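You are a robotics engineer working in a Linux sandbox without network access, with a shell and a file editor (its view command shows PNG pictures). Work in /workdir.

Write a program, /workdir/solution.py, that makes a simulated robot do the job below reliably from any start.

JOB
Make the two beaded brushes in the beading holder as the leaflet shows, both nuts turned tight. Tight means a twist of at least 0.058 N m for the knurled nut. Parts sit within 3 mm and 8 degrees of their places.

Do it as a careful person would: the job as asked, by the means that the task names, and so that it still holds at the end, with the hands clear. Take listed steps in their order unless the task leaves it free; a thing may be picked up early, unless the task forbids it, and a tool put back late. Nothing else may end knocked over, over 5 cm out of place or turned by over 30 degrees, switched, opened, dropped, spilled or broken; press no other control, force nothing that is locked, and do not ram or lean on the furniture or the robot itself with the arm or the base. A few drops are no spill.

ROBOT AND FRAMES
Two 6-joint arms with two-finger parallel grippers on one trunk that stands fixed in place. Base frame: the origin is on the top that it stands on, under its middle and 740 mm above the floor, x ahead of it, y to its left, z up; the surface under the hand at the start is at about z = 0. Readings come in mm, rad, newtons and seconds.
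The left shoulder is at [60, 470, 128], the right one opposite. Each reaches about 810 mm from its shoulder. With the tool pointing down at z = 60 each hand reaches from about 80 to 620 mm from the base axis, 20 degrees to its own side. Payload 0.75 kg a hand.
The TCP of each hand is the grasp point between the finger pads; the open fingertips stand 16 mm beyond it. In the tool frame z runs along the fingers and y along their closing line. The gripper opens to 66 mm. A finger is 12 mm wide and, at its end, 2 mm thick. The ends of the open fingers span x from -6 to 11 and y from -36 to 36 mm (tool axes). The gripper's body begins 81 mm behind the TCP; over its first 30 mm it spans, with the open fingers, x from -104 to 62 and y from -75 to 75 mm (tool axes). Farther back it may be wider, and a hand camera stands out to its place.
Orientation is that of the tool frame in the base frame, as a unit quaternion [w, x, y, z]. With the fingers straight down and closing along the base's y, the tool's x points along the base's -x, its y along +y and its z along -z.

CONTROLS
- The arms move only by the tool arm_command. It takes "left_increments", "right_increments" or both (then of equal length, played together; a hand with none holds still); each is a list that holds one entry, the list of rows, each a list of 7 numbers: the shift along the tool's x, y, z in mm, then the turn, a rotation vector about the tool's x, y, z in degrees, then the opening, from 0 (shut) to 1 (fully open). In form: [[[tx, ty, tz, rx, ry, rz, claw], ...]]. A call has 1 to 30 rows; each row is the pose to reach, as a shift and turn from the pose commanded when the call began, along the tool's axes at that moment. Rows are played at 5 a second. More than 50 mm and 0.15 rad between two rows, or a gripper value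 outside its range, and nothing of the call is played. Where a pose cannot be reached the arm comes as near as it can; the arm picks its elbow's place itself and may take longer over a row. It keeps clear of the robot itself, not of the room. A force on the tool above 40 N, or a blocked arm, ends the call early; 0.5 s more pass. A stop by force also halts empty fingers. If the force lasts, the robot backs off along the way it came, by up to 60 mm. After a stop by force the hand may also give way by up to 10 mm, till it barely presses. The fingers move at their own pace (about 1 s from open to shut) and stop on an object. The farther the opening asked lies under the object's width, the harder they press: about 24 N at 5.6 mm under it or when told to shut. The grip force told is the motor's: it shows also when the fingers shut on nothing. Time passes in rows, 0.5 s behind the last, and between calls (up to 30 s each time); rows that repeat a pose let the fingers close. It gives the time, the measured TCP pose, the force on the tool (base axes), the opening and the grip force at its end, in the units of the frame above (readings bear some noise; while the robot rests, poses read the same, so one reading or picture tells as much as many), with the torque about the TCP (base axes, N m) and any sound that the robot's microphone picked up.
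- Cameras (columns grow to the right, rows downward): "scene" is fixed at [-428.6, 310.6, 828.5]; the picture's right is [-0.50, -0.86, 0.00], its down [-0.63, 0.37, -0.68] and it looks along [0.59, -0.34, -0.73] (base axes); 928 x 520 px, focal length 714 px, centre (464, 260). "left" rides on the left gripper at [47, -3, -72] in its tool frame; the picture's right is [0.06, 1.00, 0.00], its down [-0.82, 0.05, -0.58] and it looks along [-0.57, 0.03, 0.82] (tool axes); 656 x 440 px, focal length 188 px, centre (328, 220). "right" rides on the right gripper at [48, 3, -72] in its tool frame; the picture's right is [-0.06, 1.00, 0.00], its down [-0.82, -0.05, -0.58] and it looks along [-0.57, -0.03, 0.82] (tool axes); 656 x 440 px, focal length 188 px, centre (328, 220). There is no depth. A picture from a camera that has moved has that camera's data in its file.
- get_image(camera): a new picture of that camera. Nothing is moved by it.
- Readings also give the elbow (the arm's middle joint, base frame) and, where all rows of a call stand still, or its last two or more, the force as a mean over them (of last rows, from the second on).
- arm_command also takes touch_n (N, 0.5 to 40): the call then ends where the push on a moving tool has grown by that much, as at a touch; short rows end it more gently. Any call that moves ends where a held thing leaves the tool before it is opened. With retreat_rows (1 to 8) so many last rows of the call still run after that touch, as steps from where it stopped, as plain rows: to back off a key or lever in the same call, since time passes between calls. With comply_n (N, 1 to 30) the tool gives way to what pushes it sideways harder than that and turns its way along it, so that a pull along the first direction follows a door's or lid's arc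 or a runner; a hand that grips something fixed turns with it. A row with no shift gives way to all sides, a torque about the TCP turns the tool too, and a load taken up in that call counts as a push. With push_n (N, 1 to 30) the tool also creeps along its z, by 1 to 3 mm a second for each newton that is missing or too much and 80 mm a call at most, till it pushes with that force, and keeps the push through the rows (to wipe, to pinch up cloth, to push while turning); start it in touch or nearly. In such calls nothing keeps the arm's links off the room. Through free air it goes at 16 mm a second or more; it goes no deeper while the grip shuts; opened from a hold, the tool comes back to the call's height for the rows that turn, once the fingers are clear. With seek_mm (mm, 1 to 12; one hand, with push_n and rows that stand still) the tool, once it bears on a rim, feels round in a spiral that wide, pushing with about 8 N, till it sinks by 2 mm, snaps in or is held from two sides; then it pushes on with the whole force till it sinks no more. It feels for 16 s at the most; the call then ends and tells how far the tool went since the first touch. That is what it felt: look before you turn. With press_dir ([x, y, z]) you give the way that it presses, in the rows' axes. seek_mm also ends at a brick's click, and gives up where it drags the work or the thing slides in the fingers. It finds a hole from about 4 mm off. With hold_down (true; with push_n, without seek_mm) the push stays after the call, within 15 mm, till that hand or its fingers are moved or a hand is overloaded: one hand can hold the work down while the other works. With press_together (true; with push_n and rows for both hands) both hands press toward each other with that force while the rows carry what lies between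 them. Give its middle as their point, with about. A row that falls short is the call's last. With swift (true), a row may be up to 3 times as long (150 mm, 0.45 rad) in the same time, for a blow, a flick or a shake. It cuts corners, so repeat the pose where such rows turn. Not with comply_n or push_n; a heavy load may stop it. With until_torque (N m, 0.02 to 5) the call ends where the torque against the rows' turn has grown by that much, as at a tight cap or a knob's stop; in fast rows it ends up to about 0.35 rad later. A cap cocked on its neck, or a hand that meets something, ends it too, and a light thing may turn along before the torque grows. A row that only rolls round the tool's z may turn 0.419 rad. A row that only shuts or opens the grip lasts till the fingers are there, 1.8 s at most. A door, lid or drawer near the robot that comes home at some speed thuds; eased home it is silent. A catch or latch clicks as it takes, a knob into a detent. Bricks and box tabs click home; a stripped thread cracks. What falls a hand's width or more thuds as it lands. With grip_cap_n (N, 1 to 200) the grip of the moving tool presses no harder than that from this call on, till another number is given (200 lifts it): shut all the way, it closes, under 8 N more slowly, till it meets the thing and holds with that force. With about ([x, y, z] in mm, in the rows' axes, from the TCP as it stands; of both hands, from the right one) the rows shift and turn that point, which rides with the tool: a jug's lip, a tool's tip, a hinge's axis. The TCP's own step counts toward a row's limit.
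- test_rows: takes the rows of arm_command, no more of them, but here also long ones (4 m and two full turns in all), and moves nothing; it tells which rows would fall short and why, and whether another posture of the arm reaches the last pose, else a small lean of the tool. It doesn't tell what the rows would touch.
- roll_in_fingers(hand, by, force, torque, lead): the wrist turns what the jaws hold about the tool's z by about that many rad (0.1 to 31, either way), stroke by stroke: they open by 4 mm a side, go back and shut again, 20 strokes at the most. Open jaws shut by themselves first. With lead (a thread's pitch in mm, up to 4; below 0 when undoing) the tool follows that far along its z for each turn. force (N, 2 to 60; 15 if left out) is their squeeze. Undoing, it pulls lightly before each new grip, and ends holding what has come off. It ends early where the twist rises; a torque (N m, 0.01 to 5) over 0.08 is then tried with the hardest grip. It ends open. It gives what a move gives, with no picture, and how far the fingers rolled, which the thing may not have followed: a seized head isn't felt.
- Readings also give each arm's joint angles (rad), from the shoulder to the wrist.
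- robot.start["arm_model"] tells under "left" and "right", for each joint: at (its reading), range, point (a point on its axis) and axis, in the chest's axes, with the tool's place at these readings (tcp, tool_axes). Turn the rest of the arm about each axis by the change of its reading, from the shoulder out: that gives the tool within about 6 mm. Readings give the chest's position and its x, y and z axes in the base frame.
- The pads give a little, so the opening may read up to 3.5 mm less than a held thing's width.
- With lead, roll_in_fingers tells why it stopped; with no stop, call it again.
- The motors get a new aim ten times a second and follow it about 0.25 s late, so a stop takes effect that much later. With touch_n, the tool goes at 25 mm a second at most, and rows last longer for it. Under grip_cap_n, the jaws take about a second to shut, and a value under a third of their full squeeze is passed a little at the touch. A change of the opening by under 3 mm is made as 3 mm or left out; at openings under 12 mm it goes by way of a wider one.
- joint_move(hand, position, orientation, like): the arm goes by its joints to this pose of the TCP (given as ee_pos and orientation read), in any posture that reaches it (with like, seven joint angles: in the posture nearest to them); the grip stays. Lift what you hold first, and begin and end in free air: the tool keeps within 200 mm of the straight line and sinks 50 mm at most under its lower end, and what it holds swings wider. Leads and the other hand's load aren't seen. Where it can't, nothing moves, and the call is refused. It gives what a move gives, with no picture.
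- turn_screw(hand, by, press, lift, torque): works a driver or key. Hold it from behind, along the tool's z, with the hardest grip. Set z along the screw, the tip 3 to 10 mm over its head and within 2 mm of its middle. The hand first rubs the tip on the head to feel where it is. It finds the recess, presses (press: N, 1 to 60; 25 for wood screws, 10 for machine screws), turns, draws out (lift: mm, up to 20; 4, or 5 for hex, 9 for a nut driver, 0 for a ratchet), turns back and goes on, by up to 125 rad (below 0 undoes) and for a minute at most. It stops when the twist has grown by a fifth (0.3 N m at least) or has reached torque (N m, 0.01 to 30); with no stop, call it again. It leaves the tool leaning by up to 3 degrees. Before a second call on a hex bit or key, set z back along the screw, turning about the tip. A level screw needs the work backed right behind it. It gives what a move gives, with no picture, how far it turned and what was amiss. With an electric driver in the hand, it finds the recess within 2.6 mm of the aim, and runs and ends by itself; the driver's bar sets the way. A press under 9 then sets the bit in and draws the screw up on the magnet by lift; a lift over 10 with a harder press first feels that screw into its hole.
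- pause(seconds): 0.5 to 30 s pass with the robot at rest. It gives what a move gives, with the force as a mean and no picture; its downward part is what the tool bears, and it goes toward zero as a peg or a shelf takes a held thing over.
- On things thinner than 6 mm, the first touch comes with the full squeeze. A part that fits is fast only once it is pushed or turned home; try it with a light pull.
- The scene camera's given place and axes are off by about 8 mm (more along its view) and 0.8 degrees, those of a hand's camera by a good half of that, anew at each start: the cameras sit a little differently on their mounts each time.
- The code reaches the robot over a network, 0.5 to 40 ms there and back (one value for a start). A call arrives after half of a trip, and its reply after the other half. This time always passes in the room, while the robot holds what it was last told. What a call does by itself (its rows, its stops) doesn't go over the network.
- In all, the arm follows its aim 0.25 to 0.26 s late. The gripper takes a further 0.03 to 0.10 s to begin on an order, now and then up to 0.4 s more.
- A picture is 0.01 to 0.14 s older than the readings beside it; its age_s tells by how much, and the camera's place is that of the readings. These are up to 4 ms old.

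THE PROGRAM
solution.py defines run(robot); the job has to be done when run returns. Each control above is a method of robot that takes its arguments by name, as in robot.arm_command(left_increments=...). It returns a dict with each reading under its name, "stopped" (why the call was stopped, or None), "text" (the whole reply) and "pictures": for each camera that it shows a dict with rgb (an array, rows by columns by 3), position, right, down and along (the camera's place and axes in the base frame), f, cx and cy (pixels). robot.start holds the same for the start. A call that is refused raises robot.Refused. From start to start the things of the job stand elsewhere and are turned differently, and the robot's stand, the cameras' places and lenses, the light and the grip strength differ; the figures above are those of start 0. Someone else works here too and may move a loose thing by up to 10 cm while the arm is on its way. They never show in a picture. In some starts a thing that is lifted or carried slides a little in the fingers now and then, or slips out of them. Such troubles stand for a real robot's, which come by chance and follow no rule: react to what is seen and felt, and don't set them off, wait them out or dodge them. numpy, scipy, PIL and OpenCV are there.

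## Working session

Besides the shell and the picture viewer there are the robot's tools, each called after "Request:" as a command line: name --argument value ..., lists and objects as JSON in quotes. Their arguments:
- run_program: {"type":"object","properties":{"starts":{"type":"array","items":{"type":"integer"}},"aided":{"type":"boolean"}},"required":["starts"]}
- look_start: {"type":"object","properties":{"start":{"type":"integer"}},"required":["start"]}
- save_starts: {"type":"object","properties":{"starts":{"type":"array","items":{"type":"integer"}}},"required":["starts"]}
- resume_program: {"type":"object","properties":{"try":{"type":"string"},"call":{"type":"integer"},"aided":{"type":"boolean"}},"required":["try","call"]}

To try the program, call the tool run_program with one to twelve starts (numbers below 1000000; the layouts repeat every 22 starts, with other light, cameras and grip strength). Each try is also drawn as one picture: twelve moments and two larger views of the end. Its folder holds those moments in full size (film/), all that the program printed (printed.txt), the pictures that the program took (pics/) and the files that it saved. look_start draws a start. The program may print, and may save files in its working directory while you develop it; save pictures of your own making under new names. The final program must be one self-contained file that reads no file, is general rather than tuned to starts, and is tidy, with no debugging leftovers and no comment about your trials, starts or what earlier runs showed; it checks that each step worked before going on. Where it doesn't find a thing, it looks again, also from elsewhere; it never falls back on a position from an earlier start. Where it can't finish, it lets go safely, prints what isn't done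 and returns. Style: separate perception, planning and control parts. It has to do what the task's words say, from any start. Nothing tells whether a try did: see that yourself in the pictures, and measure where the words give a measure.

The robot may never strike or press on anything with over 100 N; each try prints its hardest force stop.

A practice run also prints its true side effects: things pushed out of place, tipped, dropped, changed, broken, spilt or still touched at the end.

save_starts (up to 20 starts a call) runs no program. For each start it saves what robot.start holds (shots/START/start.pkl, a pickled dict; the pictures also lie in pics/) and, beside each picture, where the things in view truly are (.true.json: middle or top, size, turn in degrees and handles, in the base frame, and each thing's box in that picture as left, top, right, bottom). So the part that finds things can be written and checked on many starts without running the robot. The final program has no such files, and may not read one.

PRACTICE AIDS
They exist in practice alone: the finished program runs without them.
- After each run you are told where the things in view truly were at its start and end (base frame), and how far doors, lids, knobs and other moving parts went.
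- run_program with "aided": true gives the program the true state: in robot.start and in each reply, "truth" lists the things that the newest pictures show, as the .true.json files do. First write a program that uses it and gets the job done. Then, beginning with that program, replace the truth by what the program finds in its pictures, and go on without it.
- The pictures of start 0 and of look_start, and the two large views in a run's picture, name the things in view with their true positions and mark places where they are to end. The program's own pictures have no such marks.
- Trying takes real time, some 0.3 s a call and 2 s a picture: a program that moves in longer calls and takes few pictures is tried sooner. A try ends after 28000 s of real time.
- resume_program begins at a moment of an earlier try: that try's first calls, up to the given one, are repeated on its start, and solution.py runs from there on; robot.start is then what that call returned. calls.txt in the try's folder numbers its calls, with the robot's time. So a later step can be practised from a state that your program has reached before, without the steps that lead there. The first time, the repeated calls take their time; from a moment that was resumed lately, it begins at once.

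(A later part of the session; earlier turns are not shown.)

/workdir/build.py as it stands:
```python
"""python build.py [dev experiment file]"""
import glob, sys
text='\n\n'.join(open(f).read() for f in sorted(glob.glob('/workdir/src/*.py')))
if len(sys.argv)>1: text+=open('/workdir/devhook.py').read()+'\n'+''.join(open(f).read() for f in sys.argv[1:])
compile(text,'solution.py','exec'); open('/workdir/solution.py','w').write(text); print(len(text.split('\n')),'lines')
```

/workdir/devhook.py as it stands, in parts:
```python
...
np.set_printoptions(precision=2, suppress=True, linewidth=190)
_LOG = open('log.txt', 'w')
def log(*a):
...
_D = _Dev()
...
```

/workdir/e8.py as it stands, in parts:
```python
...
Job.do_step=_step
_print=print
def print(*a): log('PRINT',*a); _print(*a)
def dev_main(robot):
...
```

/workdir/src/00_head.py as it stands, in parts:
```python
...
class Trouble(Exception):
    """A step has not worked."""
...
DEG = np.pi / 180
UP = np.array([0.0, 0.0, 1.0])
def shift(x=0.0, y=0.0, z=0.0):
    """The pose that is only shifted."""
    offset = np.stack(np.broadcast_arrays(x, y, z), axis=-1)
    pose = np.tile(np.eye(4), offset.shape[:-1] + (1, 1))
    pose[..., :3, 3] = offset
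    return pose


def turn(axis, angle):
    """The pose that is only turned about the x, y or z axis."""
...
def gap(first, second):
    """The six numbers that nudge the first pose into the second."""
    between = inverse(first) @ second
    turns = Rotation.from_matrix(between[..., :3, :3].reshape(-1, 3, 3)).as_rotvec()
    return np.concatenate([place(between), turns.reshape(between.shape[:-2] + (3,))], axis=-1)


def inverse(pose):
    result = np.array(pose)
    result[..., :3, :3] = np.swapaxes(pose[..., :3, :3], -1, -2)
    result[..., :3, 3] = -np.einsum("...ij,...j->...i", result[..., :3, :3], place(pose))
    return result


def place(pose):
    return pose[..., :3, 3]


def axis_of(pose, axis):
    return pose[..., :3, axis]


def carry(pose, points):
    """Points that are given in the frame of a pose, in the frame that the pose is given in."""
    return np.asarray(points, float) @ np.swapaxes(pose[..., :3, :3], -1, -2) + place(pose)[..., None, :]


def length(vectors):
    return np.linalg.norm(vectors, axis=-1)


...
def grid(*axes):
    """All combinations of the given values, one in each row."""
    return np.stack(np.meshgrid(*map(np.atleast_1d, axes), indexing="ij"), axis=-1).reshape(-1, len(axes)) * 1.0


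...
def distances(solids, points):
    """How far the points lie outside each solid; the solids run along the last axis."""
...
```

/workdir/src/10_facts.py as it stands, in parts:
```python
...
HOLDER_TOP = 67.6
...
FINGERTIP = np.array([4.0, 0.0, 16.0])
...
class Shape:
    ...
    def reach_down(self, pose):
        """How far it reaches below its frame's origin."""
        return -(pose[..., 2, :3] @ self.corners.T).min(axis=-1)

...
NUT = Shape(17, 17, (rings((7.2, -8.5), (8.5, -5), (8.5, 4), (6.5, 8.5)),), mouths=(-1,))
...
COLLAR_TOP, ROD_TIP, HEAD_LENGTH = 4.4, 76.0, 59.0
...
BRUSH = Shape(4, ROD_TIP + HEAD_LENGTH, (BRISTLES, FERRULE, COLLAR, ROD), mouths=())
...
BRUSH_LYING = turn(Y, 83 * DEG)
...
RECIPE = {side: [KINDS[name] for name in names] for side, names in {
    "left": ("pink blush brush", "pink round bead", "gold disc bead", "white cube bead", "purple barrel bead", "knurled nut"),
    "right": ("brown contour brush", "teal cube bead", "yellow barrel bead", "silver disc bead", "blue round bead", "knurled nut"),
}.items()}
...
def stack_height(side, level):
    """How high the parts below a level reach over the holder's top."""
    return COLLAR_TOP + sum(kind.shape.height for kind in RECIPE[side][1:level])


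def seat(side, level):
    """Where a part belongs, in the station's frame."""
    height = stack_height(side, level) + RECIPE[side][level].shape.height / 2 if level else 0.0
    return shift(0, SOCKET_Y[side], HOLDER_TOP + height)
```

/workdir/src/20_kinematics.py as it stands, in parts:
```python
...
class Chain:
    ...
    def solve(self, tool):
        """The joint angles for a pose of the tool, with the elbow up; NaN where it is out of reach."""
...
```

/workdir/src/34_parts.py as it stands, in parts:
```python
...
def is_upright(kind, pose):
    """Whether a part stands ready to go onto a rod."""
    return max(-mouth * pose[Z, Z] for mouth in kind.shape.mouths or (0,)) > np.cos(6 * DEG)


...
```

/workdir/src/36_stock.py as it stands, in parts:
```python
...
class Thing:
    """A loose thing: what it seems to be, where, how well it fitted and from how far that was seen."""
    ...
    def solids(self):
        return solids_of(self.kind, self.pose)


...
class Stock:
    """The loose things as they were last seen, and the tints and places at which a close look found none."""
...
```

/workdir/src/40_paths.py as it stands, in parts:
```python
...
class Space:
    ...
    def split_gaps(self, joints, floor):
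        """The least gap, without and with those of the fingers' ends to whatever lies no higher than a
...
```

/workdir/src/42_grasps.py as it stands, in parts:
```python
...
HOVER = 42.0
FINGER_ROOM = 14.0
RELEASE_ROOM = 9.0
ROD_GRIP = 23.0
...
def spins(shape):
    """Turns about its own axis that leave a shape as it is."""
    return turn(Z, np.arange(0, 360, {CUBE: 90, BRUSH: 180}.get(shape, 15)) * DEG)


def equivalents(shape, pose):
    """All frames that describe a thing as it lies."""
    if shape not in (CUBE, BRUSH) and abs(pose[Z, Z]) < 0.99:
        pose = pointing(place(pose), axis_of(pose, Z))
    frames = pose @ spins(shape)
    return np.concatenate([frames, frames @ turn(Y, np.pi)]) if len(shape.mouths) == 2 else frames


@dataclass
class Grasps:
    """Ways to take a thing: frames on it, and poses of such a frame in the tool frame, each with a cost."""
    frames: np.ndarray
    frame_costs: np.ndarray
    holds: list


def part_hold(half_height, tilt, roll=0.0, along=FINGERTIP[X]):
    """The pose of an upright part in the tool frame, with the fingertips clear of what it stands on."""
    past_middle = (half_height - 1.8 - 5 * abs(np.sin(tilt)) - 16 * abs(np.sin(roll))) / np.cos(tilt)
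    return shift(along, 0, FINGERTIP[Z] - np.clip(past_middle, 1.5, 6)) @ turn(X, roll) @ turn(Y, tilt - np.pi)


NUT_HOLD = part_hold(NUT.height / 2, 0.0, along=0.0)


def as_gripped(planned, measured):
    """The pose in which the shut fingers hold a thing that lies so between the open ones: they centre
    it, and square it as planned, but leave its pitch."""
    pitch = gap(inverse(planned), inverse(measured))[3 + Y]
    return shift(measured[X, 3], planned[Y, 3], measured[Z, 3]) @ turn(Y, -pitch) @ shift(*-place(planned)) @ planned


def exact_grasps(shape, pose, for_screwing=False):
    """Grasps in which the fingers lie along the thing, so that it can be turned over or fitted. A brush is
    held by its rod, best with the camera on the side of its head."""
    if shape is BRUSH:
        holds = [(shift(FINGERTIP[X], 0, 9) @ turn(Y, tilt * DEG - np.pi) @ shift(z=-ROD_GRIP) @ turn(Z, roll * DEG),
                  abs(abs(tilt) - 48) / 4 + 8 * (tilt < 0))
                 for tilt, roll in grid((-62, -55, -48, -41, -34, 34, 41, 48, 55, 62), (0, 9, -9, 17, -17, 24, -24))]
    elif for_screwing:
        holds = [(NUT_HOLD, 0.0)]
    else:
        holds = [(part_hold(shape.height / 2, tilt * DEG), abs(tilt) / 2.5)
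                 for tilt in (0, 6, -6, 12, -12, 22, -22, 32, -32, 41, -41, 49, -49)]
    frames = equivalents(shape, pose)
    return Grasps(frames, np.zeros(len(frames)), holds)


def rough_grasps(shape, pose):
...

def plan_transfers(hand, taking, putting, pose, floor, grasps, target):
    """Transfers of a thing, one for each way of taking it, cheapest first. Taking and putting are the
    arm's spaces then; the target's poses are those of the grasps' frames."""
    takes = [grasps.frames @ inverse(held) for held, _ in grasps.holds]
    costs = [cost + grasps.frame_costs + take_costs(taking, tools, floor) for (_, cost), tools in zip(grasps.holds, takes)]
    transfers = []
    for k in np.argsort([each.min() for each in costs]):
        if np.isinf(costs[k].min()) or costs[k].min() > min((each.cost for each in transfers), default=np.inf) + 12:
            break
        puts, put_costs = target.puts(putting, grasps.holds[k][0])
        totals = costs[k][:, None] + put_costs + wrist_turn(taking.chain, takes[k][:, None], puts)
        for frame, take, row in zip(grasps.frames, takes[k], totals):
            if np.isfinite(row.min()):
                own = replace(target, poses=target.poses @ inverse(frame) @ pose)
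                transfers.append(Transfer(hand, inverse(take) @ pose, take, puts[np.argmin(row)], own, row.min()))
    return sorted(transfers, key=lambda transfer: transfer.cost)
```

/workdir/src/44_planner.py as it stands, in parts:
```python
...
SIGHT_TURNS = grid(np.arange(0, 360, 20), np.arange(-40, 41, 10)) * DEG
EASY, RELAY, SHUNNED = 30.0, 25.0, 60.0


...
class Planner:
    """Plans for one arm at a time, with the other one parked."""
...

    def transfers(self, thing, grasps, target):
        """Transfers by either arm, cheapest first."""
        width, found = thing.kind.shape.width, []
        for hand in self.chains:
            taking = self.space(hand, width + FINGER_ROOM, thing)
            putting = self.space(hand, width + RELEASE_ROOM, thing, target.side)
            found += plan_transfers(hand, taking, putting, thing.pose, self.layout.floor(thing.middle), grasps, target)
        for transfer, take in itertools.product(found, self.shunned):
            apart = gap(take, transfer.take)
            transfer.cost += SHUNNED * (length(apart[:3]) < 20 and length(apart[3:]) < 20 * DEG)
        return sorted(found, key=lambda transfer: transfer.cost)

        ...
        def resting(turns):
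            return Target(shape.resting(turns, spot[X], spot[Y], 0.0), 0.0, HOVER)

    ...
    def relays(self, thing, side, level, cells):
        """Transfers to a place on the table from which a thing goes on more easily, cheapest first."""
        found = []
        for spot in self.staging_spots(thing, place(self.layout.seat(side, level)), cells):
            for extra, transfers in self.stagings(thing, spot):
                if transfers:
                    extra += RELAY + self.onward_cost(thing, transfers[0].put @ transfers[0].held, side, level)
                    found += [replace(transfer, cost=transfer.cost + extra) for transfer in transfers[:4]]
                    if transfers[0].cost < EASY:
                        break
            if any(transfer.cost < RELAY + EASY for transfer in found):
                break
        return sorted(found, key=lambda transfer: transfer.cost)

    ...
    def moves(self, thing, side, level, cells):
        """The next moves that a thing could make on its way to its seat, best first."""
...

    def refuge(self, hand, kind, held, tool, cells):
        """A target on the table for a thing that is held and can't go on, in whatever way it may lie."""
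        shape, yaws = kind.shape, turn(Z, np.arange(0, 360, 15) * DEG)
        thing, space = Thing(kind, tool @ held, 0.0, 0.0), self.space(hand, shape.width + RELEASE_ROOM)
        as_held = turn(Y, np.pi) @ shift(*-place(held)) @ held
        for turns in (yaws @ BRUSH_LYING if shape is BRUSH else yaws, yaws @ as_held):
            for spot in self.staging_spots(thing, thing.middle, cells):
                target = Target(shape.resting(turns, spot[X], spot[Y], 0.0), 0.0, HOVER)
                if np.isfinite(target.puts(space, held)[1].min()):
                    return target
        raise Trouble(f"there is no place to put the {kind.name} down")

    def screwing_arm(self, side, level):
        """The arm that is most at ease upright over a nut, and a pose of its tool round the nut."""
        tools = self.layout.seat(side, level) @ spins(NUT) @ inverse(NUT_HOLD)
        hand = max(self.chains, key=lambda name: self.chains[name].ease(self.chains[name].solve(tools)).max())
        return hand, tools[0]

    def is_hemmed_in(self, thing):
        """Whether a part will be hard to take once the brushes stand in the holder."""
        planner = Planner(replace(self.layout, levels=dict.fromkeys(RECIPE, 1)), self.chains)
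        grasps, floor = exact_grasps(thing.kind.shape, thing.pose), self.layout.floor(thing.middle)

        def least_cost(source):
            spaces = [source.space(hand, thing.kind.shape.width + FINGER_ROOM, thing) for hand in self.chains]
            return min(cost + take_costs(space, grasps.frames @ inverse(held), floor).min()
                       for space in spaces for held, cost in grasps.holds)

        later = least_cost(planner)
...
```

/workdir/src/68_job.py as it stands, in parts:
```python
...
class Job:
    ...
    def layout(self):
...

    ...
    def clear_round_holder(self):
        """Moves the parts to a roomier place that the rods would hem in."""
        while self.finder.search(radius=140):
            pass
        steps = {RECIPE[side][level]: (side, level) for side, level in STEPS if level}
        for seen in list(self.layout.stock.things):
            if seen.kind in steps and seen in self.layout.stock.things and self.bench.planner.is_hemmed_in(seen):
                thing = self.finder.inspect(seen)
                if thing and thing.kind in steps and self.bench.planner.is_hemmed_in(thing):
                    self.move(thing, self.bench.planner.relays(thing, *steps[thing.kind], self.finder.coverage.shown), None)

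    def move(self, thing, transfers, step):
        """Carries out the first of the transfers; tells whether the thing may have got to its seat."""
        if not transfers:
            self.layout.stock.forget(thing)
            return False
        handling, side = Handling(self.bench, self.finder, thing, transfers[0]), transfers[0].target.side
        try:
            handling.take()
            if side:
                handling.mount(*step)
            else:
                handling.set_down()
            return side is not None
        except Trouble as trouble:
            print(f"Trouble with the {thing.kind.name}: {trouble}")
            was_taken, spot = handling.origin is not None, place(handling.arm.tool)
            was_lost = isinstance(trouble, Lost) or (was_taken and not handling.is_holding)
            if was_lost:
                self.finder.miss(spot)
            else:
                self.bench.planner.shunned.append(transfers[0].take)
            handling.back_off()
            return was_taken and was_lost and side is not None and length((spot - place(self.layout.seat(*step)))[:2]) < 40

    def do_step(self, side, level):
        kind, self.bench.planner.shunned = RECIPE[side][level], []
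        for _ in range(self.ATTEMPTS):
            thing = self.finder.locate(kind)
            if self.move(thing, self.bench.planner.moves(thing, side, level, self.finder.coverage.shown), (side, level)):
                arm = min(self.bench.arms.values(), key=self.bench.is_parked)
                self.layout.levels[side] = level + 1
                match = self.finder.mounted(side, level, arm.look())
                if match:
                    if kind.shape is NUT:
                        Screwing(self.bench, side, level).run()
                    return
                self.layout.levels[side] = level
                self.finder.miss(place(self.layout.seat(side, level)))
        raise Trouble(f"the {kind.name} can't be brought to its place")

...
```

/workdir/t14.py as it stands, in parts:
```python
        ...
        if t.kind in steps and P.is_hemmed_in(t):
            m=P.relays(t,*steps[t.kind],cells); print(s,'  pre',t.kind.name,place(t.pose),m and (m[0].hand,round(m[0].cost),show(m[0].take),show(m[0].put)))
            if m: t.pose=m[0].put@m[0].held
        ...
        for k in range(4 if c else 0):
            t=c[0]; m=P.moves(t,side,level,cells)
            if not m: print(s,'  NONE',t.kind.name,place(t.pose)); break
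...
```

```bash
cd /workdir && python - <<'E'
p='/workdir/src/42_grasps.py'; s=open(p).read()
a=s.index('@dataclass\nclass Grasps'); 
s=s[:a]+'''@dataclass
class Grasps:
    """Ways to take a thing: frames on it, poses of such a frame in the tool frame, and a cost for each
    pair of a hold and a frame."""
    frames: np.ndarray
    holds: np.ndarray
    costs: np.ndarray

    @property
    def takes(self):
        return self.frames @ inverse(self.holds)[:, None]


def part_hold(half_height, tilt, roll=0.0, along=FINGERTIP[X]):
    """The pose of an upright part in the tool frame, with the fingertips clear of what it stands on."""
    past_middle = (half_height - 1.8 - 5 * np.abs(np.sin(tilt)) - 16 * np.abs(np.sin(roll))) / np.cos(tilt)
    return shift(along, 0, FINGERTIP[Z] - np.clip(past_middle, 1.5, 6)) @ turn(X, roll) @ turn(Y, tilt - np.pi)


NUT_HOLD = part_hold(NUT.height / 2, 0.0, along=0.0)


def exact_grasps(shape, pose, for_screwing=False):
    """Grasps in which the fingers lie along the thing, so that it can be turned over or fitted. A brush is
    held by its rod, best with the camera on the side of its head."""
    frames = equivalents(shape, pose)
    if shape is BRUSH:
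        tilts, rolls = grid((-62, -55, -48, -41, -34, 34, 41, 48, 55, 62), (0, 9, -9, 17, -17, 24, -24)).T
        holds = shift(FINGERTIP[X], 0, 9) @ turn(Y, tilts * DEG - np.pi) @ shift(z=-ROD_GRIP) @ turn(Z, rolls * DEG)
        costs = np.abs(np.abs(tilts) - 48) / 3 + 8 * (tilts < 0)
    elif for_screwing:
        holds, costs = NUT_HOLD[None], np.zeros(1)
    else:
        tilts = np.array((0, 6, -6, 12, -12, 22, -22, 32, -32, -37, 41, -41, -45, 49, -49, 53))
        holds, costs = part_hold(shape.height / 2, tilts * DEG), np.abs(tilts) / 2.5
    return Grasps(frames, holds, costs[:, None] + np.zeros(len(frames)))


def rough_grasps(shape, pose):
    """Grasps from any side, which only serve to fetch a part out of a cramped place."""
    frames = shift(*place(pose)) @ turn(Z, np.arange(0, 360, 7.5) * DEG)
    spans = np.ptp(carry(inverse(frames) @ pose, shape.corners)[..., Y], axis=-1)
    tilts, rolls = grid((0, 5, -5, 10, -10, 17, -17, 25, -25, 35, -35, 45, -45), (0, 10, -10)).T
    costs = (8 + np.abs(tilts) / 5 + np.abs(rolls) / 2)[:, None] + 2.5 * (spans - spans.min())
    return Grasps(frames, part_hold(shape.reach_down(pose), tilts * DEG, rolls * DEG), costs)


def as_gripped(planned, measured):
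    """The pose in which the shut fingers hold a thing that lies so between the open ones: they centre
    it, and square it as planned, but leave its pitch."""
    pitch = gap(inverse(planned), inverse(measured))[3 + Y]
    return shift(measured[X, 3], planned[Y, 3], measured[Z, 3]) @ turn(Y, -pitch) @ shift(*-place(planned)) @ planned


def crowding(space, tools, floor, lifts):
    """A cost for each pose of the tool that is reached straight from above, through the given heights
    over it: infinite where something is in the way, and small where there is room all round."""
    postures = np.array([space.chain.solve(shift(z=lift) @ tools) for lift in lifts])
    ease, lopsided = space.chain.ease(postures).min(axis=0), np.abs(axis_of(tools, Y)[..., Z])
    possible = (ease > 0) & (axis_of(tools, Z)[..., Z] < -0.42) & (lopsided < 0.42)
    possible &= np.ptp(np.nan_to_num(postures), axis=0).max(axis=-1) < 1.2
    room = np.full(ease.shape, np.inf)
    for level in postures:
        if possible.any():
            body, tips = space.split_gaps(level[possible], floor)
            room[possible] = np.minimum(room[possible], body)
            possible[possible] = (body > 2.5) & (tips > 0)
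    return np.where(possible, np.maximum(22 - room, 0) ** 2 / 9 + 25 * (np.maximum(0.3 - ease, 0) + lopsided), np.inf)


def take_costs(space, takes, floor):
    return crowding(space, takes, floor, (0, 14, HOVER))


@dataclass
class Target:
    """Where a thing is to go: its possible poses, the height that it then rests on, how far above that
    the straight way down begins, and the side whose socket it is, if any."""
    poses: np.ndarray
    floor: float
    descent: float
    side: str = None

    def puts(self, space, held):
        """The tool's poses on setting it down, with their costs."""
        tools = self.poses @ inverse(held)
        return tools, crowding(space, tools, self.floor, np.linspace(0, self.descent, 4))


@dataclass
class Transfer:
    """A way to move a thing: the hand, the thing's pose in the tool frame, the tool's poses on taking it
    and on setting it down, and the target."""
    hand: str
    held: np.ndarray
    take: np.ndarray
    put: np.ndarray
    target: Target
    cost: float


def cheapest(transfers):
    return min(filter(None, transfers), key=lambda transfer: transfer.cost, default=None)


def plan_transfer(hand, taking, putting, pose, floor, grasps, target):
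    """The cheapest transfer of a thing, or None. Taking and putting are the arm's spaces then; the
    target's poses are those of the grasps' frames."""
    takes, best = grasps.takes, None
    costs = grasps.costs + take_costs(taking, takes, floor)
    for k in np.argsort(costs.min(axis=1)):
        if costs[k].min() >= (best.cost if best else np.inf):
            break
        puts, put_costs = target.puts(putting, grasps.holds[k])
        wrist_turns = np.nan_to_num(taking.chain.solve(takes[k])[:, None, 5] - taking.chain.solve(puts)[:, 5])
        totals = costs[k][:, None] + put_costs + 0.6 * np.abs(wrist_turns)
        i, j = np.unravel_index(np.argmin(totals), totals.shape)
        if np.isfinite(totals[i, j]):
            own = replace(target, poses=target.poses @ inverse(grasps.frames[i]) @ pose)
            best = cheapest([best, Transfer(hand, inverse(takes[k, i]) @ pose, takes[k, i], puts[j], own, totals[i, j])])
    return best
'''
open(p,'w').write(s)
p='/workdir/src/44_planner.py'; s=open(p).read()
a=s.index('    def transfers(self'); b=s.index('    def refuge(')
s=s[:a]+'''    def transfer(self, thing, grasps, target):
        """The cheapest transfer by either arm, or None."""
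        width, floor = thing.kind.shape.width, self.layout.floor(thing.middle)
        for take in self.shunned:
            apart = gap(take, grasps.takes)
            is_alike = (length(apart[..., :3]) < 20) & (length(apart[..., 3:]) < 20 * DEG)
            grasps = replace(grasps, costs=grasps.costs + SHUNNED * is_alike)
        return cheapest(
            plan_transfer(hand, self.space(hand, width + FINGER_ROOM, thing),
                          self.space(hand, width + RELEASE_ROOM, thing, target.side), thing.pose, floor, grasps, target)
            for hand in self.chains)

    def direct(self, thing, side, level):
        """The transfer that brings a thing to its seat, or None."""
        shape = thing.kind.shape
        if shape is BRUSH:
            floor, descent = HOLDER_TOP + COLLAR_TOP, HEAD_LENGTH + 20
        elif is_upright(thing.kind, thing.pose):
            floor, descent = HOLDER_TOP + stack_height(side, level), ROD_TIP - stack_height(side, level) + 20
        else:
            return None
        target = Target(self.layout.seat(side, level) @ spins(shape), floor, descent, side)
        return self.transfer(thing, exact_grasps(shape, thing.pose, shape is NUT), target)

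    def staging_spots(self, thing, near, cells, count=7):
        """Places among these cells on the bare table that have room all round, best first."""
        cells = cells[cells[:, Z] < 10] * (1, 1, 0)
        low, high = (distances(self.layout.solids(thing), cells + z * UP).min(axis=1) for z in (10, 110))
        needed = 85 if thing.kind.shape is BRUSH else 40
        costs = (0.12 * length(cells - near) + 0.05 * length(cells - thing.middle)
                 + 0.6 * np.maximum(needed + 25 - low, 0) + 0.5 * np.maximum(115 - high, 0))
        costs[low < needed] = np.inf
        spots = []
        while len(spots) < count and np.isfinite(costs.min()):
            spots.append(cells[np.argmin(costs)])
            costs[length(cells - spots[-1]) < 65] = np.inf
        return spots

    def stagings(self, thing, spot):
        """Transfers to a spot on the table, the most useful first: one that makes the thing ready for its
        seat, one that lays down a nut that stands on its head, and one that leaves a part as it is."""
        shape, grasps = thing.kind.shape, exact_grasps(thing.kind.shape, thing.pose)
        yield self.transfer(thing, grasps, table_target(shape, ready_turns(shape), spot))
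        if shape is NUT and thing.pose[Z, Z] < -0.9:
            yield self.transfer(thing, grasps, table_target(shape, np.concatenate([YAWS @ turn(Y, k * np.pi / 2) for k in (1, -1)]), spot))
        if shape is not BRUSH:
            target = Target(shift(*spot[:2], shape.reach_down(thing.pose)) @ YAWS, 0.0, HOVER)
            yield self.transfer(thing, rough_grasps(shape, thing.pose), target)

    def relay(self, thing, side, level, cells):
        """The transfer to a place on the table from which a thing goes on best, or None. Its cost includes
        that of going on."""
        best = None
        for number, spot in enumerate(self.staging_spots(thing, place(self.layout.seat(side, level)), cells)):
            for transfer in filter(None, self.stagings(thing, spot)):
                if best is None or transfer.cost + RELAY < best.cost:
                    best = cheapest([best, self.with_way_on(thing, transfer, side, level)])
                if transfer.cost < 1.5 * EASY:
                    break
            if best and best.cost < RELAY + EASY * (1 + number / 2):
                break
        return best

    def with_way_on(self, thing, transfer, side, level):
        """A transfer to the table, narrowed to the pose from which the thing goes on best."""
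        shape = thing.kind.shape
        puts, costs = transfer.target.puts(self.space(transfer.hand, shape.width + RELEASE_ROOM, thing), transfer.held)
        others = Planner(replace(self.layout, stock=Stock([each for each in self.layout.stock.things if each is not thing])), self.chains)
        if is_upright(thing.kind, transfer.put @ transfer.held):
            onward = others.onward_cost(replace(thing, pose=transfer.put @ transfer.held), side, level)
            return replace(transfer, cost=transfer.cost + RELAY + onward)
        options = [replace(transfer, put=put, target=replace(transfer.target, poses=pose[None]), cost=(
            transfer.cost + cost - costs.min() + RELAY + others.onward_cost(replace(thing, pose=pose), side, level)))
            for put, pose, cost in list(zip(puts, transfer.target.poses, costs))[::2] if cost < costs.min() + 10]
        return cheapest(options)

    def onward_cost(self, thing, side, level):
        """What it would cost to bring a thing to its seat, or first to stand it up."""
        shape = thing.kind.shape
        if shape is BRUSH or is_upright(thing.kind, thing.pose):
            extra, transfer = 0.0, self.direct(thing, side, level)
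        else:
            extra, transfer = RELAY, self.transfer(thing, exact_grasps(shape, thing.pose), table_target(shape, YAWS, thing.middle))
        return extra + (transfer.cost if transfer else 5 * EASY)

    def next_move(self, thing, side, level, cells):
        """The best next move of a thing on its way to its seat, or None."""
        direct = self.direct(thing, side, level)
        return direct if direct and direct.cost < RELAY + EASY else cheapest([direct, self.relay(thing, side, level, cells)])

'''+s[b:]
a=s.index('    def refuge(')
s=s[:a]+'''    def refuge(self, hand, kind, held, tool, cells):
        """A target on the table for a thing that is held and can't go on, in whatever way it may lie."""
        shape = kind.shape
        thing, space = Thing(kind, tool @ held, 0.0, 0.0), self.space(hand, shape.width + RELEASE_ROOM)
        for turns in (ready_turns(shape), YAWS @ turn(Y, np.pi) @ shift(*-place(held)) @ held):
            for spot in self.staging_spots(thing, thing.middle, cells):
                target = table_target(shape, turns, spot)
                if np.isfinite(target.puts(space, held)[1].min()):
                    return target
        raise Trouble(f"there is no place to put the {kind.name} down")

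    def screwing_arm(self, side, level):
        """The arm that is most at ease upright over a nut, and a pose of its tool round the nut."""
        tools = self.layout.seat(side, level) @ spins(NUT) @ inverse(NUT_HOLD)
        hand = max(self.chains, key=lambda name: self.chains[name].ease(self.chains[name].solve(tools)).max())
        return hand, tools[0]

    def is_hemmed_in(self, thing):
        """Whether a part is harder to take once the brushes stand beaded in the holder, and hard at that."""
        built = Planner(replace(self.layout, levels=dict.fromkeys(RECIPE, len(RECIPE["left"]))), self.chains)
        later = built.least_take_cost(thing)
        return later > EASY and not later < self.least_take_cost(thing) + 5

    def least_take_cost(self, thing):
        grasps, floor = exact_grasps(thing.kind.shape, thing.pose), self.layout.floor(thing.middle)
        spaces = [self.space(hand, thing.kind.shape.width + FINGER_ROOM, thing) for hand in self.chains]
        return min(np.min(grasps.costs + take_costs(space, grasps.takes, floor)) for space in spaces)
'''
s=s.replace('''EASY, RELAY, SHUNNED = 30.0, 25.0, 60.0
''','''YAWS = turn(Z, np.arange(0, 360, 15) * DEG)

# Costs: of a transfer that is still easy, of going by way of the table, and of a take that has failed.
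EASY, RELAY, SHUNNED = 30.0, 25.0, 60.0


def ready_turns(shape):
    """The turns in which a thing lies ready to be brought to its seat."""
    return YAWS @ BRUSH_LYING if shape is BRUSH else YAWS


def table_target(shape, turns, spot):
    return Target(shape.resting(turns, spot[X], spot[Y], 0.0), 0.0, HOVER)
''')
open(p,'w').write(s)
p='/workdir/src/68_job.py'; s=open(p).read()
s=s.replace("planner.relays(","planner.relay(").replace("planner.moves(","planner.next_move(").replace("transfers[0]","transfer").replace("thing, transfers, step","thing, transfer, step").replace("if not transfers:","if transfer is None:").replace("Carries out the first of the transfers","Carries out a transfer")
open(p,'w').write(s)
p='/workdir/t14.py'; s=open(p).read()
s=s.replace("P.relays(","P.relay(").replace("P.moves(","P.next_move(").replace("m[0]","m")
open(p,'w').write(s)
E
(python t14.py 0 1 2 3 4 5 6 7 12 13 > v/p1.txt 2>&1 &  python t14.py 8 9 10 11 14 15 16 17 18 19 20 21 > v/p2.txt 2>&1; wait); cat v/p1.txt v/p2.txt
```

```text
0   pre pink round bead [213. -39.   9.] ('right', 55, '[213. -39.  20.] y178 s22', '[ -20. -160.   20.] y-165 s22')
0 [25, 9, 0, 15, 0, 0, 8, 0, 9, 0, 12] 6
1    knurled nut right 25 None [ 230. -312.   19.] y134 s0 [297.  22.  18.] y150 s0
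1 [25, 15, 0, 5, 0, 0, 0, 0, 12, 4, 25, 0] 5
2   pre blue round bead [94. 47.  9.] ('left', 39, '[98. 47. 19.] y-3 s0', '[303.  42.  19.] y30 s0')
2    knurled nut right 32 None [  28. -265.   18.] y47 s12 [300.  74.  18.] y-90 s12
2 [25, 15, 3, 0, 0, 1, 6, 0, 0, 0, 32, 0, 0] 5
3    purple barrel bead left 82 None [ 86. 328.  14.] y-43 s37 [ 35. 161.  19.] y-15 s53
3 [14, 9, 4, 9, 0, 17, 3, 11, 82, 0, 9, 0, 0] 7
4    teal cube bead left 30 right [ 79. 331.  17.] y-75 s22 [165. -84.  89.] y90 s22
4 [14, 9, 0, 30, 16, 9, 5, 0, 15, 9, 0, 0] 3
5    white cube bead left 87 None [244. 148.  18.] y15 s0 [364. 160.  18.] y0 s0
5    white cube bead left 54 None [360. 167.  19.] y-92 s49 [352. 152.  14.] y-135 s41
5 [21, 18, 1, 15, 1, 3, 87, 54, 0, 11, 3, 9, 0, 0] 10
6 [14, 9, 1, 15, 0, 2, 2, 5, 4, 11, 0, 13] 4
7    teal cube bead left 41 right [326. 161.  17.] y125 s22 [165. -84.  89.] y90 s22
7    silver disc bead left 47 None [102.  99.  24.] y48 s16 [   2. -156.   19.] y-120 s32
7 [16, 9, 3, 41, 0, 0, 0, 47, 0, 0, 9, 0, 0] 3
12 [14, 9, 1, 16, 0, 8, 0, 2, 0, 9, 0, 0] 3
13   pre white cube bead [233. -18.   8.] ('left', 30, '[231. -18.  19.] y177 s12', '[279. 239.  19.] y-150 s12')
13    pink blush brush right 38 left [ 194. -145.   32.] y-12 s36 [171.  90.  98.] y156 s62
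13    knurled nut right 38 None [  23. -326.   18.] y99 s22 [ 24. 153.  17.] y-60 s22
13 [38, 16, 0, 0, 5, 4, 0, 13, 0, 0, 38, 0] 3
8   pre teal cube bead [91. 25.  8.] ('right', 60, '[97. 24. 18.] y-8 s10', '[ 283. -125.   18.] y-60 s10')
8 [14, 9, 2, 0, 6, 1, 0, 1, 0, 9, 0, 4] 8
9    knurled nut right 37 None [ 191. -437.   18.] y13 s22 [  35. -195.   17.] y135 s22
9 [14, 9, 0, 13, 0, 0, 6, 9, 9, 0, 37, 0] 4
10   pre silver disc bead [79. -5.  5.] ('right', 68, '[85. -2. 18.] y27 s12', '[ -54. -137.   18.] y30 s12')
10 [14, 9, 0, 14, 0, 1, 3, 0, 0, 10, 0] 4
11   pre blue round bead [99.  2.  9.] ('right', 74, '[104.   2.  19.] y-0 s5', '[  25. -159.   19.] y15 s5')
11    knurled nut right 44 None [ 38. -78.  18.] y-81 s22 [  27. -164.   17.] y-30 s22
11 [14, 9, 3, 13, 0, 1, 9, 8, 0, 0, 44, 0, 19] 7
14    knurled nut left 36 None [133. 350.  18.] y-62 s22 [287.   2.  17.] y15 s22
14 [22, 12, 0, 0, 20, 0, 0, 0, 0, 36, 0, 0] 3
15    knurled nut right 29 left [ -28. -343.   19.] y157 s0 [165.  -8. 154.] y105 s0
15 [14, 15, 3, 15, 0, 10, 3, 9, 0, 4, 29, 0] 3
16 [14, 9, 0, 15, 0, 14, 1, 0, 13, 9, 0, 1] 3
17    knurled nut right 43 left [ 150. -354.   19.] y91 s0 [165.  42. 154.] y120 s0
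17 [18, 13, 11, 6, 0, 2, 14, 2, 0, 6, 43, 0] 4
18   pre white cube bead [ 97. -21.   8.] ('left', 69, '[100. -22.  21.] y15 s11', '[ 43. 178.  21.] y-0 s11')
18    knurled nut right 37 None [ 26. -84.  18.] y-55 s22 [ 24. 153.  17.] y-60 s22
18 [25, 15, 7, 0, 0, 0, 0, 0, 6, 10, 37, 0, 20] 5
19    pink blush brush right 39 left [ 190. -143.   35.] y160 s47 [174.  88.  94.] y-24 s48
19    knurled nut right 37 None [  -2. -277.   18.] y47 s22 [ 24. 153.  17.] y-60 s22
19 [39, 21, 1, 3, 0, 0, 7, 5, 0, 0, 37, 0, 1] 3
20   pre white cube bead [ 87. -24.   8.] ('right', 54, '[ 93. -24.  18.] y3 s12', '[  26. -162.   18.] y-15 s12')
20 [14, 9, 0, 16, 0, 10, 0, 1, 0, 9, 0, 0] 4
21   pre teal cube bead [143.  72.   8.] ('right', 99, '[144.  76.  18.] y75 s0', '[-100. -116.   18.] y90 s0')
21    teal cube bead right 54 None [ -93. -122.   18.] y164 s53 [ -25. -169.   15.] y-120 s37
21    white cube bead left 72 None [196. 149.  15.] y88 s41 [262. -14.  19.] y-105 s49
21    purple barrel bead left 41 left [68. 54. 18.] y101 s22 [111.  -2. 134.] y120 s22
21 [11, 11, 6, 54, 0, 0, 0, 72, 0, 8, 41, 1, 22, 1] 6
```

```bash
cd /workdir && sed -i 's/        cells = cells\[cells\[:, Z\] < 10\] \* (1, 1, 0)/        cells = cells[(cells[:, Z] < 10) \& (cells[:, X] > -30)] * (1, 1, 0)/' src/44_planner.py && python build.py e8.py
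```

```text
2662 lines
```

Request:
run_program --starts '[4,6]' --aided true

```text
start 4: the program crashed; ended at 69 s after 45 calls; force stops 0; side effects: none; picture: runs/018_start4/film.png
truly, at the start (base frame, mm): pink blush brush middle [172.0, -247.0, 26.0], turned -90.0 degrees; pink round bead middle [283.0, 10.0, 9.0], turned -121.0 degrees; gold disc bead middle [91.0, 50.0, 5.0], turned 17.0 degrees; white cube bead middle [52.0, 95.0, 8.0], turned 8.0 degrees; purple barrel bead middle [183.0, 460.0, 10.0], turned -50.0 degrees; brown contour brush middle [172.0, -323.0, 26.0], turned -90.0 degrees; teal cube bead middle [77.0, 339.0, 8.0], turned 15.0 degrees; yellow barrel bead middle [357.0, 323.0, 10.0], turned -167.0 degrees; silver disc bead middle [89.0, -165.0, 5.0], turned -179.0 degrees; blue round bead middle [283.0, 228.0, 9.0], turned 132.0 degrees; knurled nut middle [38.0, -128.0, 9.0], turned -166.0 degrees; knurled nut middle [297.0, -231.0, 9.0], turned 19.0 degrees; notebook middle [625.0, -620.0, 7.0], turned -95.0 degrees; red round bead middle [136.0, 225.0, 17.0], turned -90.0 degrees; green cube bead middle [194.0, 171.0, 16.0], turned -90.0 degrees; leaflet middle [447.0, 58.0, 133.0], turned -80.0 degrees
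truly, at the end (base frame, mm): pink blush brush middle [172.0, -247.0, 26.0], turned -90.0 degrees; pink round bead middle [283.0, 10.0, 9.0], turned -121.0 degrees; gold disc bead middle [91.0, 50.0, 5.0], turned 17.0 degrees; white cube bead middle [52.0, 95.0, 8.0], turned 8.0 degrees; purple barrel bead middle [183.0, 460.0, 10.0], turned -50.0 degrees; brown contour brush middle [172.0, -323.0, 26.0], turned -90.0 degrees; teal cube bead middle [77.0, 339.0, 8.0], turned 15.0 degrees; yellow barrel bead middle [357.0, 323.0, 10.0], turned -167.0 degrees; silver disc bead middle [89.0, -165.0, 5.0], turned -179.0 degrees; blue round bead middle [283.0, 228.0, 9.0], turned 132.0 degrees; knurled nut middle [38.0, -128.0, 9.0], turned -166.0 degrees; knurled nut middle [297.0, -231.0, 9.0], turned 19.0 degrees; red round bead middle [136.0, 225.0, 17.0], turned -90.0 degrees; green cube bead middle [194.0, 171.0, 16.0], turned -90.0 degrees
eturn r
  File "solution.py", line 2469, in prepare
    self.finder = Finder(self.bench, self.bench.survey())
                  ~~~~~~^^^^^^^^^^^^^^^^^^^^^^^^^^^^^^^^^
  File "solution.py", line 2596, in g
    r = f(*a, **k); after(r, *a, **k); return r
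                    ~~~~~^^^^^^^^^^^^
  File "solution.py", line 2628, in <lambda>
    _wrap(Finder,'__init__',lambda r,f,*a: log('stock',[(t.kind.name,place(t.pose).round().tolist(),round(float(t.quality),2)) for t in f.stock.things]))
                                           ~~~^^^^^^^^^^^^^^^^^^^^^^^^^^^^^^^^^^^^^^^^^^^^^^^^^^^^^^^^^^^^^^^^^^^^^^^^^^^^^^^^^^^^^^^^^^^^^^^^^^^^^^^^^^
  File "solution.py", line 2549, in log
    print(f'[{_D.n} {_D.clock:.0f}s]', *a, file=_LOG, flush=True)
    ~~~~~^^^^^^^^^^^^^^^^^^^^^^^^^^^^^^^^^^^^^^^^^^^^^^^^^^^^^^^^
TypeError: print() got an unexpected keyword argument 'file'

During handling of the above exception, another exception occurred:

Traceback (most recent call last):
  File "solution.py", line 2607, in run
    traceback.print_exc(file=_LOG); _LOG.flush(); print(traceback.format_exc()[-700:])
                                                  ~~~~~^^^^^^^^^^^^^^^^^^^^^^^^^^^^^^^
  File "solution.py", line 2658, in print
    def print(*a): log('PRINT',*a); _print(*a)
                   ~~~^^^^^^^^^^^^
  File "solution.py", line 2549, in log
    print(f'[{_D.n} {_D.clock:.0f}s]', *a, file=_LOG, flush=True)
    ~~~~~^^^^^^^^^^^^^^^^^^^^^^^^^^^^^^^^^^^^^^^^^^^^^^^^^^^^^^^^
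TypeError: print() got an unexpected keyword argument 'file'

During handling of the above exception, another exception occurred:

Traceback (most recent call last):
  File "solution.py", line 2609, in run
    dump((_D.calls, _D.notes), 'log.pkl'); print(f'calls {_D.n} clock {_D.clock:.0f} real {time.time() - t:.0f}')
                                           ~~~~~^^^^^^^^^^^^^^^^^^^^^^^^^^^^^^^^^^^^^^^^^^^^^^^^^^^^^^^^^^^^^^^^^
  File "solution.py", line 2658, in print
    def print(*a): log('PRINT',*a); _print(*a)
                   ~~~^^^^^^^^^^^^
  File "solution.py", line 2549, in log
    print(f'[{_D.n} {_D.clock:.0f}s]', *a, file=_LOG, flush=True)
    ~~~~~^^^^^^^^^^^^^^^^^^^^^^^^^^^^^^^^^^^^^^^^^^^^^^^^^^^^^^^^
TypeError: print() got an unexpected keyword argument 'file'

start 6: the program crashed; ended at 69 s after 45 calls; force stops 0; side effects: none; picture: runs/018_start6/film.png
truly, at the start (base frame, mm): pink blush brush middle [172.0, -247.0, 26.0], turned -90.0 degrees; pink round bead middle [156.0, 269.0, 17.0], turned -125.0 degrees; gold disc bead middle [256.0, 318.0, 5.0], turned -45.0 degrees; white cube bead middle [29.0, 266.0, 8.0], turned 153.0 degrees; purple barrel bead middle [152.0, 328.0, 18.0], turned 62.0 degrees; brown contour brush middle [172.0, -323.0, 26.0], turned -90.0 degrees; teal cube bead middle [280.0, 147.0, 8.0], turned 118.0 degrees; yellow barrel bead middle [243.0, 24.0, 10.0], turned 90.0 degrees; silver disc bead middle [55.0, 127.0, 5.0], turned -42.0 degrees; blue round bead middle [20.0, 327.0, 9.0], turned 111.0 degrees; knurled nut middle [339.0, -374.0, 9.0], turned 94.0 degrees; knurled nut middle [243.0, -75.0, 9.0], turned 33.0 degrees; notebook middle [625.0, -620.0, 7.0], turned -95.0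 degrees; red round bead middle [136.0, 225.0, 17.0], turned -90.0 degrees; green cube bead middle [194.0, 171.0, 16.0], turned -90.0 degrees
truly, at the end (base frame, mm): pink blush brush middle [172.0, -247.0, 26.0], turned -90.0 degrees; pink round bead middle [156.0, 269.0, 17.0], turned -125.0 degrees; gold disc bead middle [256.0, 318.0, 5.0], turned -45.0 degrees; white cube bead middle [29.0, 266.0, 8.0], turned 153.0 degrees; purple barrel bead middle [152.0, 328.0, 18.0], turned 62.0 degrees; brown contour brush middle [172.0, -323.0, 26.0], turned -90.0 degrees; teal cube bead middle [280.0, 147.0, 8.0], turned 118.0 degrees; yellow barrel bead middle [243.0, 24.0, 10.0], turned 90.0 degrees; silver disc bead middle [55.0, 127.0, 5.0], turned -42.0 degrees; blue round bead middle [20.0, 327.0, 9.0], turned 111.0 degrees; knurled nut middle [339.0, -374.0, 9.0], turned 94.0 degrees; knurled nut middle [243.0, -75.0, 9.0], turned 33.0 degrees; red round bead middle [136.0, 225.0, 17.0], turned -90.0 degrees; green cube bead middle [194.0, 171.0, 16.0], turned -90.0 degrees; leaflet middle [434.0, 43.0, 133.0], turned -88.0 degrees
eturn r
  File "solution.py", line 2469, in prepare
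    self.finder = Finder(self.bench, self.bench.survey())
                  ~~~~~~^^^^^^^^^^^^^^^^^^^^^^^^^^^^^^^^^
  File "solution.py", line 2596, in g
    r = f(*a, **k); after(r, *a, **k); return r
                    ~~~~~^^^^^^^^^^^^
  File "solution.py", line 2628, in <lambda>
    _wrap(Finder,'__init__',lambda r,f,*a: log('stock',[(t.kind.name,place(t.pose).round().tolist(),round(float(t.quality),2)) for t in f.stock.things]))
                                           ~~~^^^^^^^^^^^^^^^^^^^^^^^^^^^^^^^^^^^^^^^^^^^^^^^^^^^^^^^^^^^^^^^^^^^^^^^^^^^^^^^^^^^^^^^^^^^^^^^^^^^^^^^^^^
  File "solution.py", line 2549, in log
    print(f'[{_D.n} {_D.clock:.0f}s]', *a, file=_LOG, flush=True)
    ~~~~~^^^^^^^^^^^^^^^^^^^^^^^^^^^^^^^^^^^^^^^^^^^^^^^^^^^^^^^^
TypeError: print() got an unexpected keyword argument 'file'

During handling of the above exception, another exception occurred:

Traceback (most recent call last):
  File "solution.py", line 2607, in run
    traceback.print_exc(file=_LOG); _LOG.flush(); print(traceback.format_exc()[-700:])
                                                  ~~~~~^^^^^^^^^^^^^^^^^^^^^^^^^^^^^^^
  File "solution.py", line 2658, in print
    def print(*a): log('PRINT',*a); _print(*a)
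                   ~~~^^^^^^^^^^^^
  File "solution.py", line 2549, in log
    print(f'[{_D.n} {_D.clock:.0f}s]', *a, file=_LOG, flush=True)
    ~~~~~^^^^^^^^^^^^^^^^^^^^^^^^^^^^^^^^^^^^^^^^^^^^^^^^^^^^^^^^
TypeError: print() got an unexpected keyword argument 'file'

During handling of the above exception, another exception occurred:

Traceback (most recent call last):
  File "solution.py", line 2609, in run
    dump((_D.calls, _D.notes), 'log.pkl'); print(f'calls {_D.n} clock {_D.clock:.0f} real {time.time() - t:.0f}')
                                           ~~~~~^^^^^^^^^^^^^^^^^^^^^^^^^^^^^^^^^^^^^^^^^^^^^^^^^^^^^^^^^^^^^^^^^
  File "solution.py", line 2658, in print
    def print(*a): log('PRINT',*a); _print(*a)
                   ~~~^^^^^^^^^^^^
  File "solution.py", line 2549, in log
    print(f'[{_D.n} {_D.clock:.0f}s]', *a, file=_LOG, flush=True)
    ~~~~~^^^^^^^^^^^^^^^^^^^^^^^^^^^^^^^^^^^^^^^^^^^^^^^^^^^^^^^^
TypeError: print() got an unexpected keyword argument 'file'
```

```bash
cd /workdir && python - <<'E'
s=open('devhook.py').read()
s=s.replace("_LOG = open('log.txt', 'w')","_LOG = open('log.txt', 'w'); _print = print")
s=s.replace("    print(f'[{_D.n}","    _print(f'[{_D.n}").replace("print(traceback.format_exc()[-700:])","_print(traceback.format_exc()[-200:])").replace("; print(f'calls","; _print(f'calls")
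open('devhook.py','w').write(s)
s=open('e8.py').read().replace("_print=print\n","")
open('e8.py','w').write(s)
E
python build.py e8.py
```

```text
2661 lines
```

Request:
run_program --starts '[4,6]' --aided true

```text
start 4: the program ran to its end; ended at 352 s after 206 calls; force stops 1, the hardest at 44 N; side effects: none; picture: runs/019_start4/film.png
truly, at the start (base frame, mm): pink blush brush middle [172.0, -247.0, 26.0], turned -90.0 degrees; pink round bead middle [283.0, 10.0, 9.0], turned -121.0 degrees; gold disc bead middle [91.0, 50.0, 5.0], turned 17.0 degrees; white cube bead middle [52.0, 95.0, 8.0], turned 8.0 degrees; purple barrel bead middle [183.0, 460.0, 10.0], turned -50.0 degrees; brown contour brush middle [172.0, -323.0, 26.0], turned -90.0 degrees; teal cube bead middle [77.0, 339.0, 8.0], turned 15.0 degrees; yellow barrel bead middle [357.0, 323.0, 10.0], turned -167.0 degrees; silver disc bead middle [89.0, -165.0, 5.0], turned -179.0 degrees; blue round bead middle [283.0, 228.0, 9.0], turned 132.0 degrees; knurled nut middle [38.0, -128.0, 9.0], turned -166.0 degrees; knurled nut middle [297.0, -231.0, 9.0], turned 19.0 degrees; notebook middle [625.0, -620.0, 7.0], turned -95.0 degrees; red round bead middle [136.0, 225.0, 17.0], turned -90.0 degrees; green cube bead middle [194.0, 171.0, 16.0], turned -90.0 degrees; leaflet middle [447.0, 58.0, 133.0], turned -80.0 degrees
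truly, at the end (base frame, mm): pink blush brush middle [165.0, -9.0, 76.0], turned 89.0 degrees; pink round bead middle [283.0, 10.0, 9.0], turned -121.0 degrees; gold disc bead middle [91.0, 50.0, 5.0], turned 17.0 degrees; white cube bead middle [52.0, 95.0, 8.0], turned 8.0 degrees; purple barrel bead middle [183.0, 460.0, 10.0], turned -50.0 degrees; brown contour brush middle [172.0, -323.0, 26.0], turned -90.0 degrees; teal cube bead middle [77.0, 339.0, 8.0], turned 15.0 degrees; yellow barrel bead middle [357.0, 323.0, 10.0], turned -167.0 degrees; silver disc bead middle [89.0, -165.0, 5.0], turned -179.0 degrees; blue round bead middle [283.0, 228.0, 9.0], turned 132.0 degrees; knurled nut middle [38.0, -128.0, 9.0], turned -166.0 degrees; knurled nut middle [297.0, -231.0, 9.0], turned 19.0 degrees; red round bead middle [136.0, 225.0, 17.0], turned -90.0 degrees; green cube bead middle [194.0, 171.0, 16.0], turned -90.0 degrees; notebook middle [625.0, -620.0, 7.0], turned -95.0 degrees
Giving up: no pink blush brush can be found.
Not done: pink blush brush (left), brown contour brush (right), pink round bead (left), teal cube bead (right), gold disc bead (left), yellow barrel bead (right), white cube bead (left), silver disc bead (right), purple barrel bead (left), blue round bead (right), knurled nut (left), knurled nut (right)
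calls 206 clock 352 real 281

start 6: the program ran to its end; ended at 416 s after 229 calls; force stops 0; side effects: none; picture: runs/019_start6/film.png
truly, at the start (base frame, mm): pink blush brush middle [172.0, -247.0, 26.0], turned -90.0 degrees; pink round bead middle [156.0, 269.0, 17.0], turned -125.0 degrees; gold disc bead middle [256.0, 318.0, 5.0], turned -45.0 degrees; white cube bead middle [29.0, 266.0, 8.0], turned 153.0 degrees; purple barrel bead middle [152.0, 328.0, 18.0], turned 62.0 degrees; brown contour brush middle [172.0, -323.0, 26.0], turned -90.0 degrees; teal cube bead middle [280.0, 147.0, 8.0], turned 118.0 degrees; yellow barrel bead middle [243.0, 24.0, 10.0], turned 90.0 degrees; silver disc bead middle [55.0, 127.0, 5.0], turned -42.0 degrees; blue round bead middle [20.0, 327.0, 9.0], turned 111.0 degrees; knurled nut middle [339.0, -374.0, 9.0], turned 94.0 degrees; knurled nut middle [243.0, -75.0, 9.0], turned 33.0 degrees; notebook middle [625.0, -620.0, 7.0], turned -95.0 degrees; red round bead middle [136.0, 225.0, 17.0], turned -90.0 degrees; green cube bead middle [194.0, 171.0, 16.0], turned -90.0 degrees
truly, at the end (base frame, mm): pink blush brush middle [165.0, -8.0, 76.0], turned 90.0 degrees; pink round bead middle [195.0, 313.0, 17.0], turned -126.0 degrees; gold disc bead middle [256.0, 318.0, 5.0], turned -45.0 degrees; white cube bead middle [29.0, 266.0, 8.0], turned 153.0 degrees; purple barrel bead middle [152.0, 328.0, 18.0], turned 62.0 degrees; brown contour brush middle [172.0, -323.0, 26.0], turned -90.0 degrees; teal cube bead middle [280.0, 147.0, 8.0], turned 118.0 degrees; yellow barrel bead middle [243.0, 24.0, 10.0], turned 90.0 degrees; silver disc bead middle [55.0, 127.0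, 5.0], turned -42.0 degrees; blue round bead middle [20.0, 327.0, 9.0], turned 111.0 degrees; knurled nut middle [339.0, -374.0, 9.0], turned 94.0 degrees; red round bead middle [136.0, 225.0, 17.0], turned -90.0 degrees; green cube bead middle [194.0, 171.0, 16.0], turned -90.0 degrees; magnifying glass middle [665.0, 500.0, 9.0], turned -70.0 degrees
Giving up: no pink blush brush can be found.
Not done: pink blush brush (left), brown contour brush (right), pink round bead (left), teal cube bead (right), gold disc bead (left), yellow barrel bead (right), white cube bead (left), silver disc bead (right), purple barrel bead (left), blue round bead (right), knurled nut (left), knurled nut (right)
calls 229 clock 416 real 331
```

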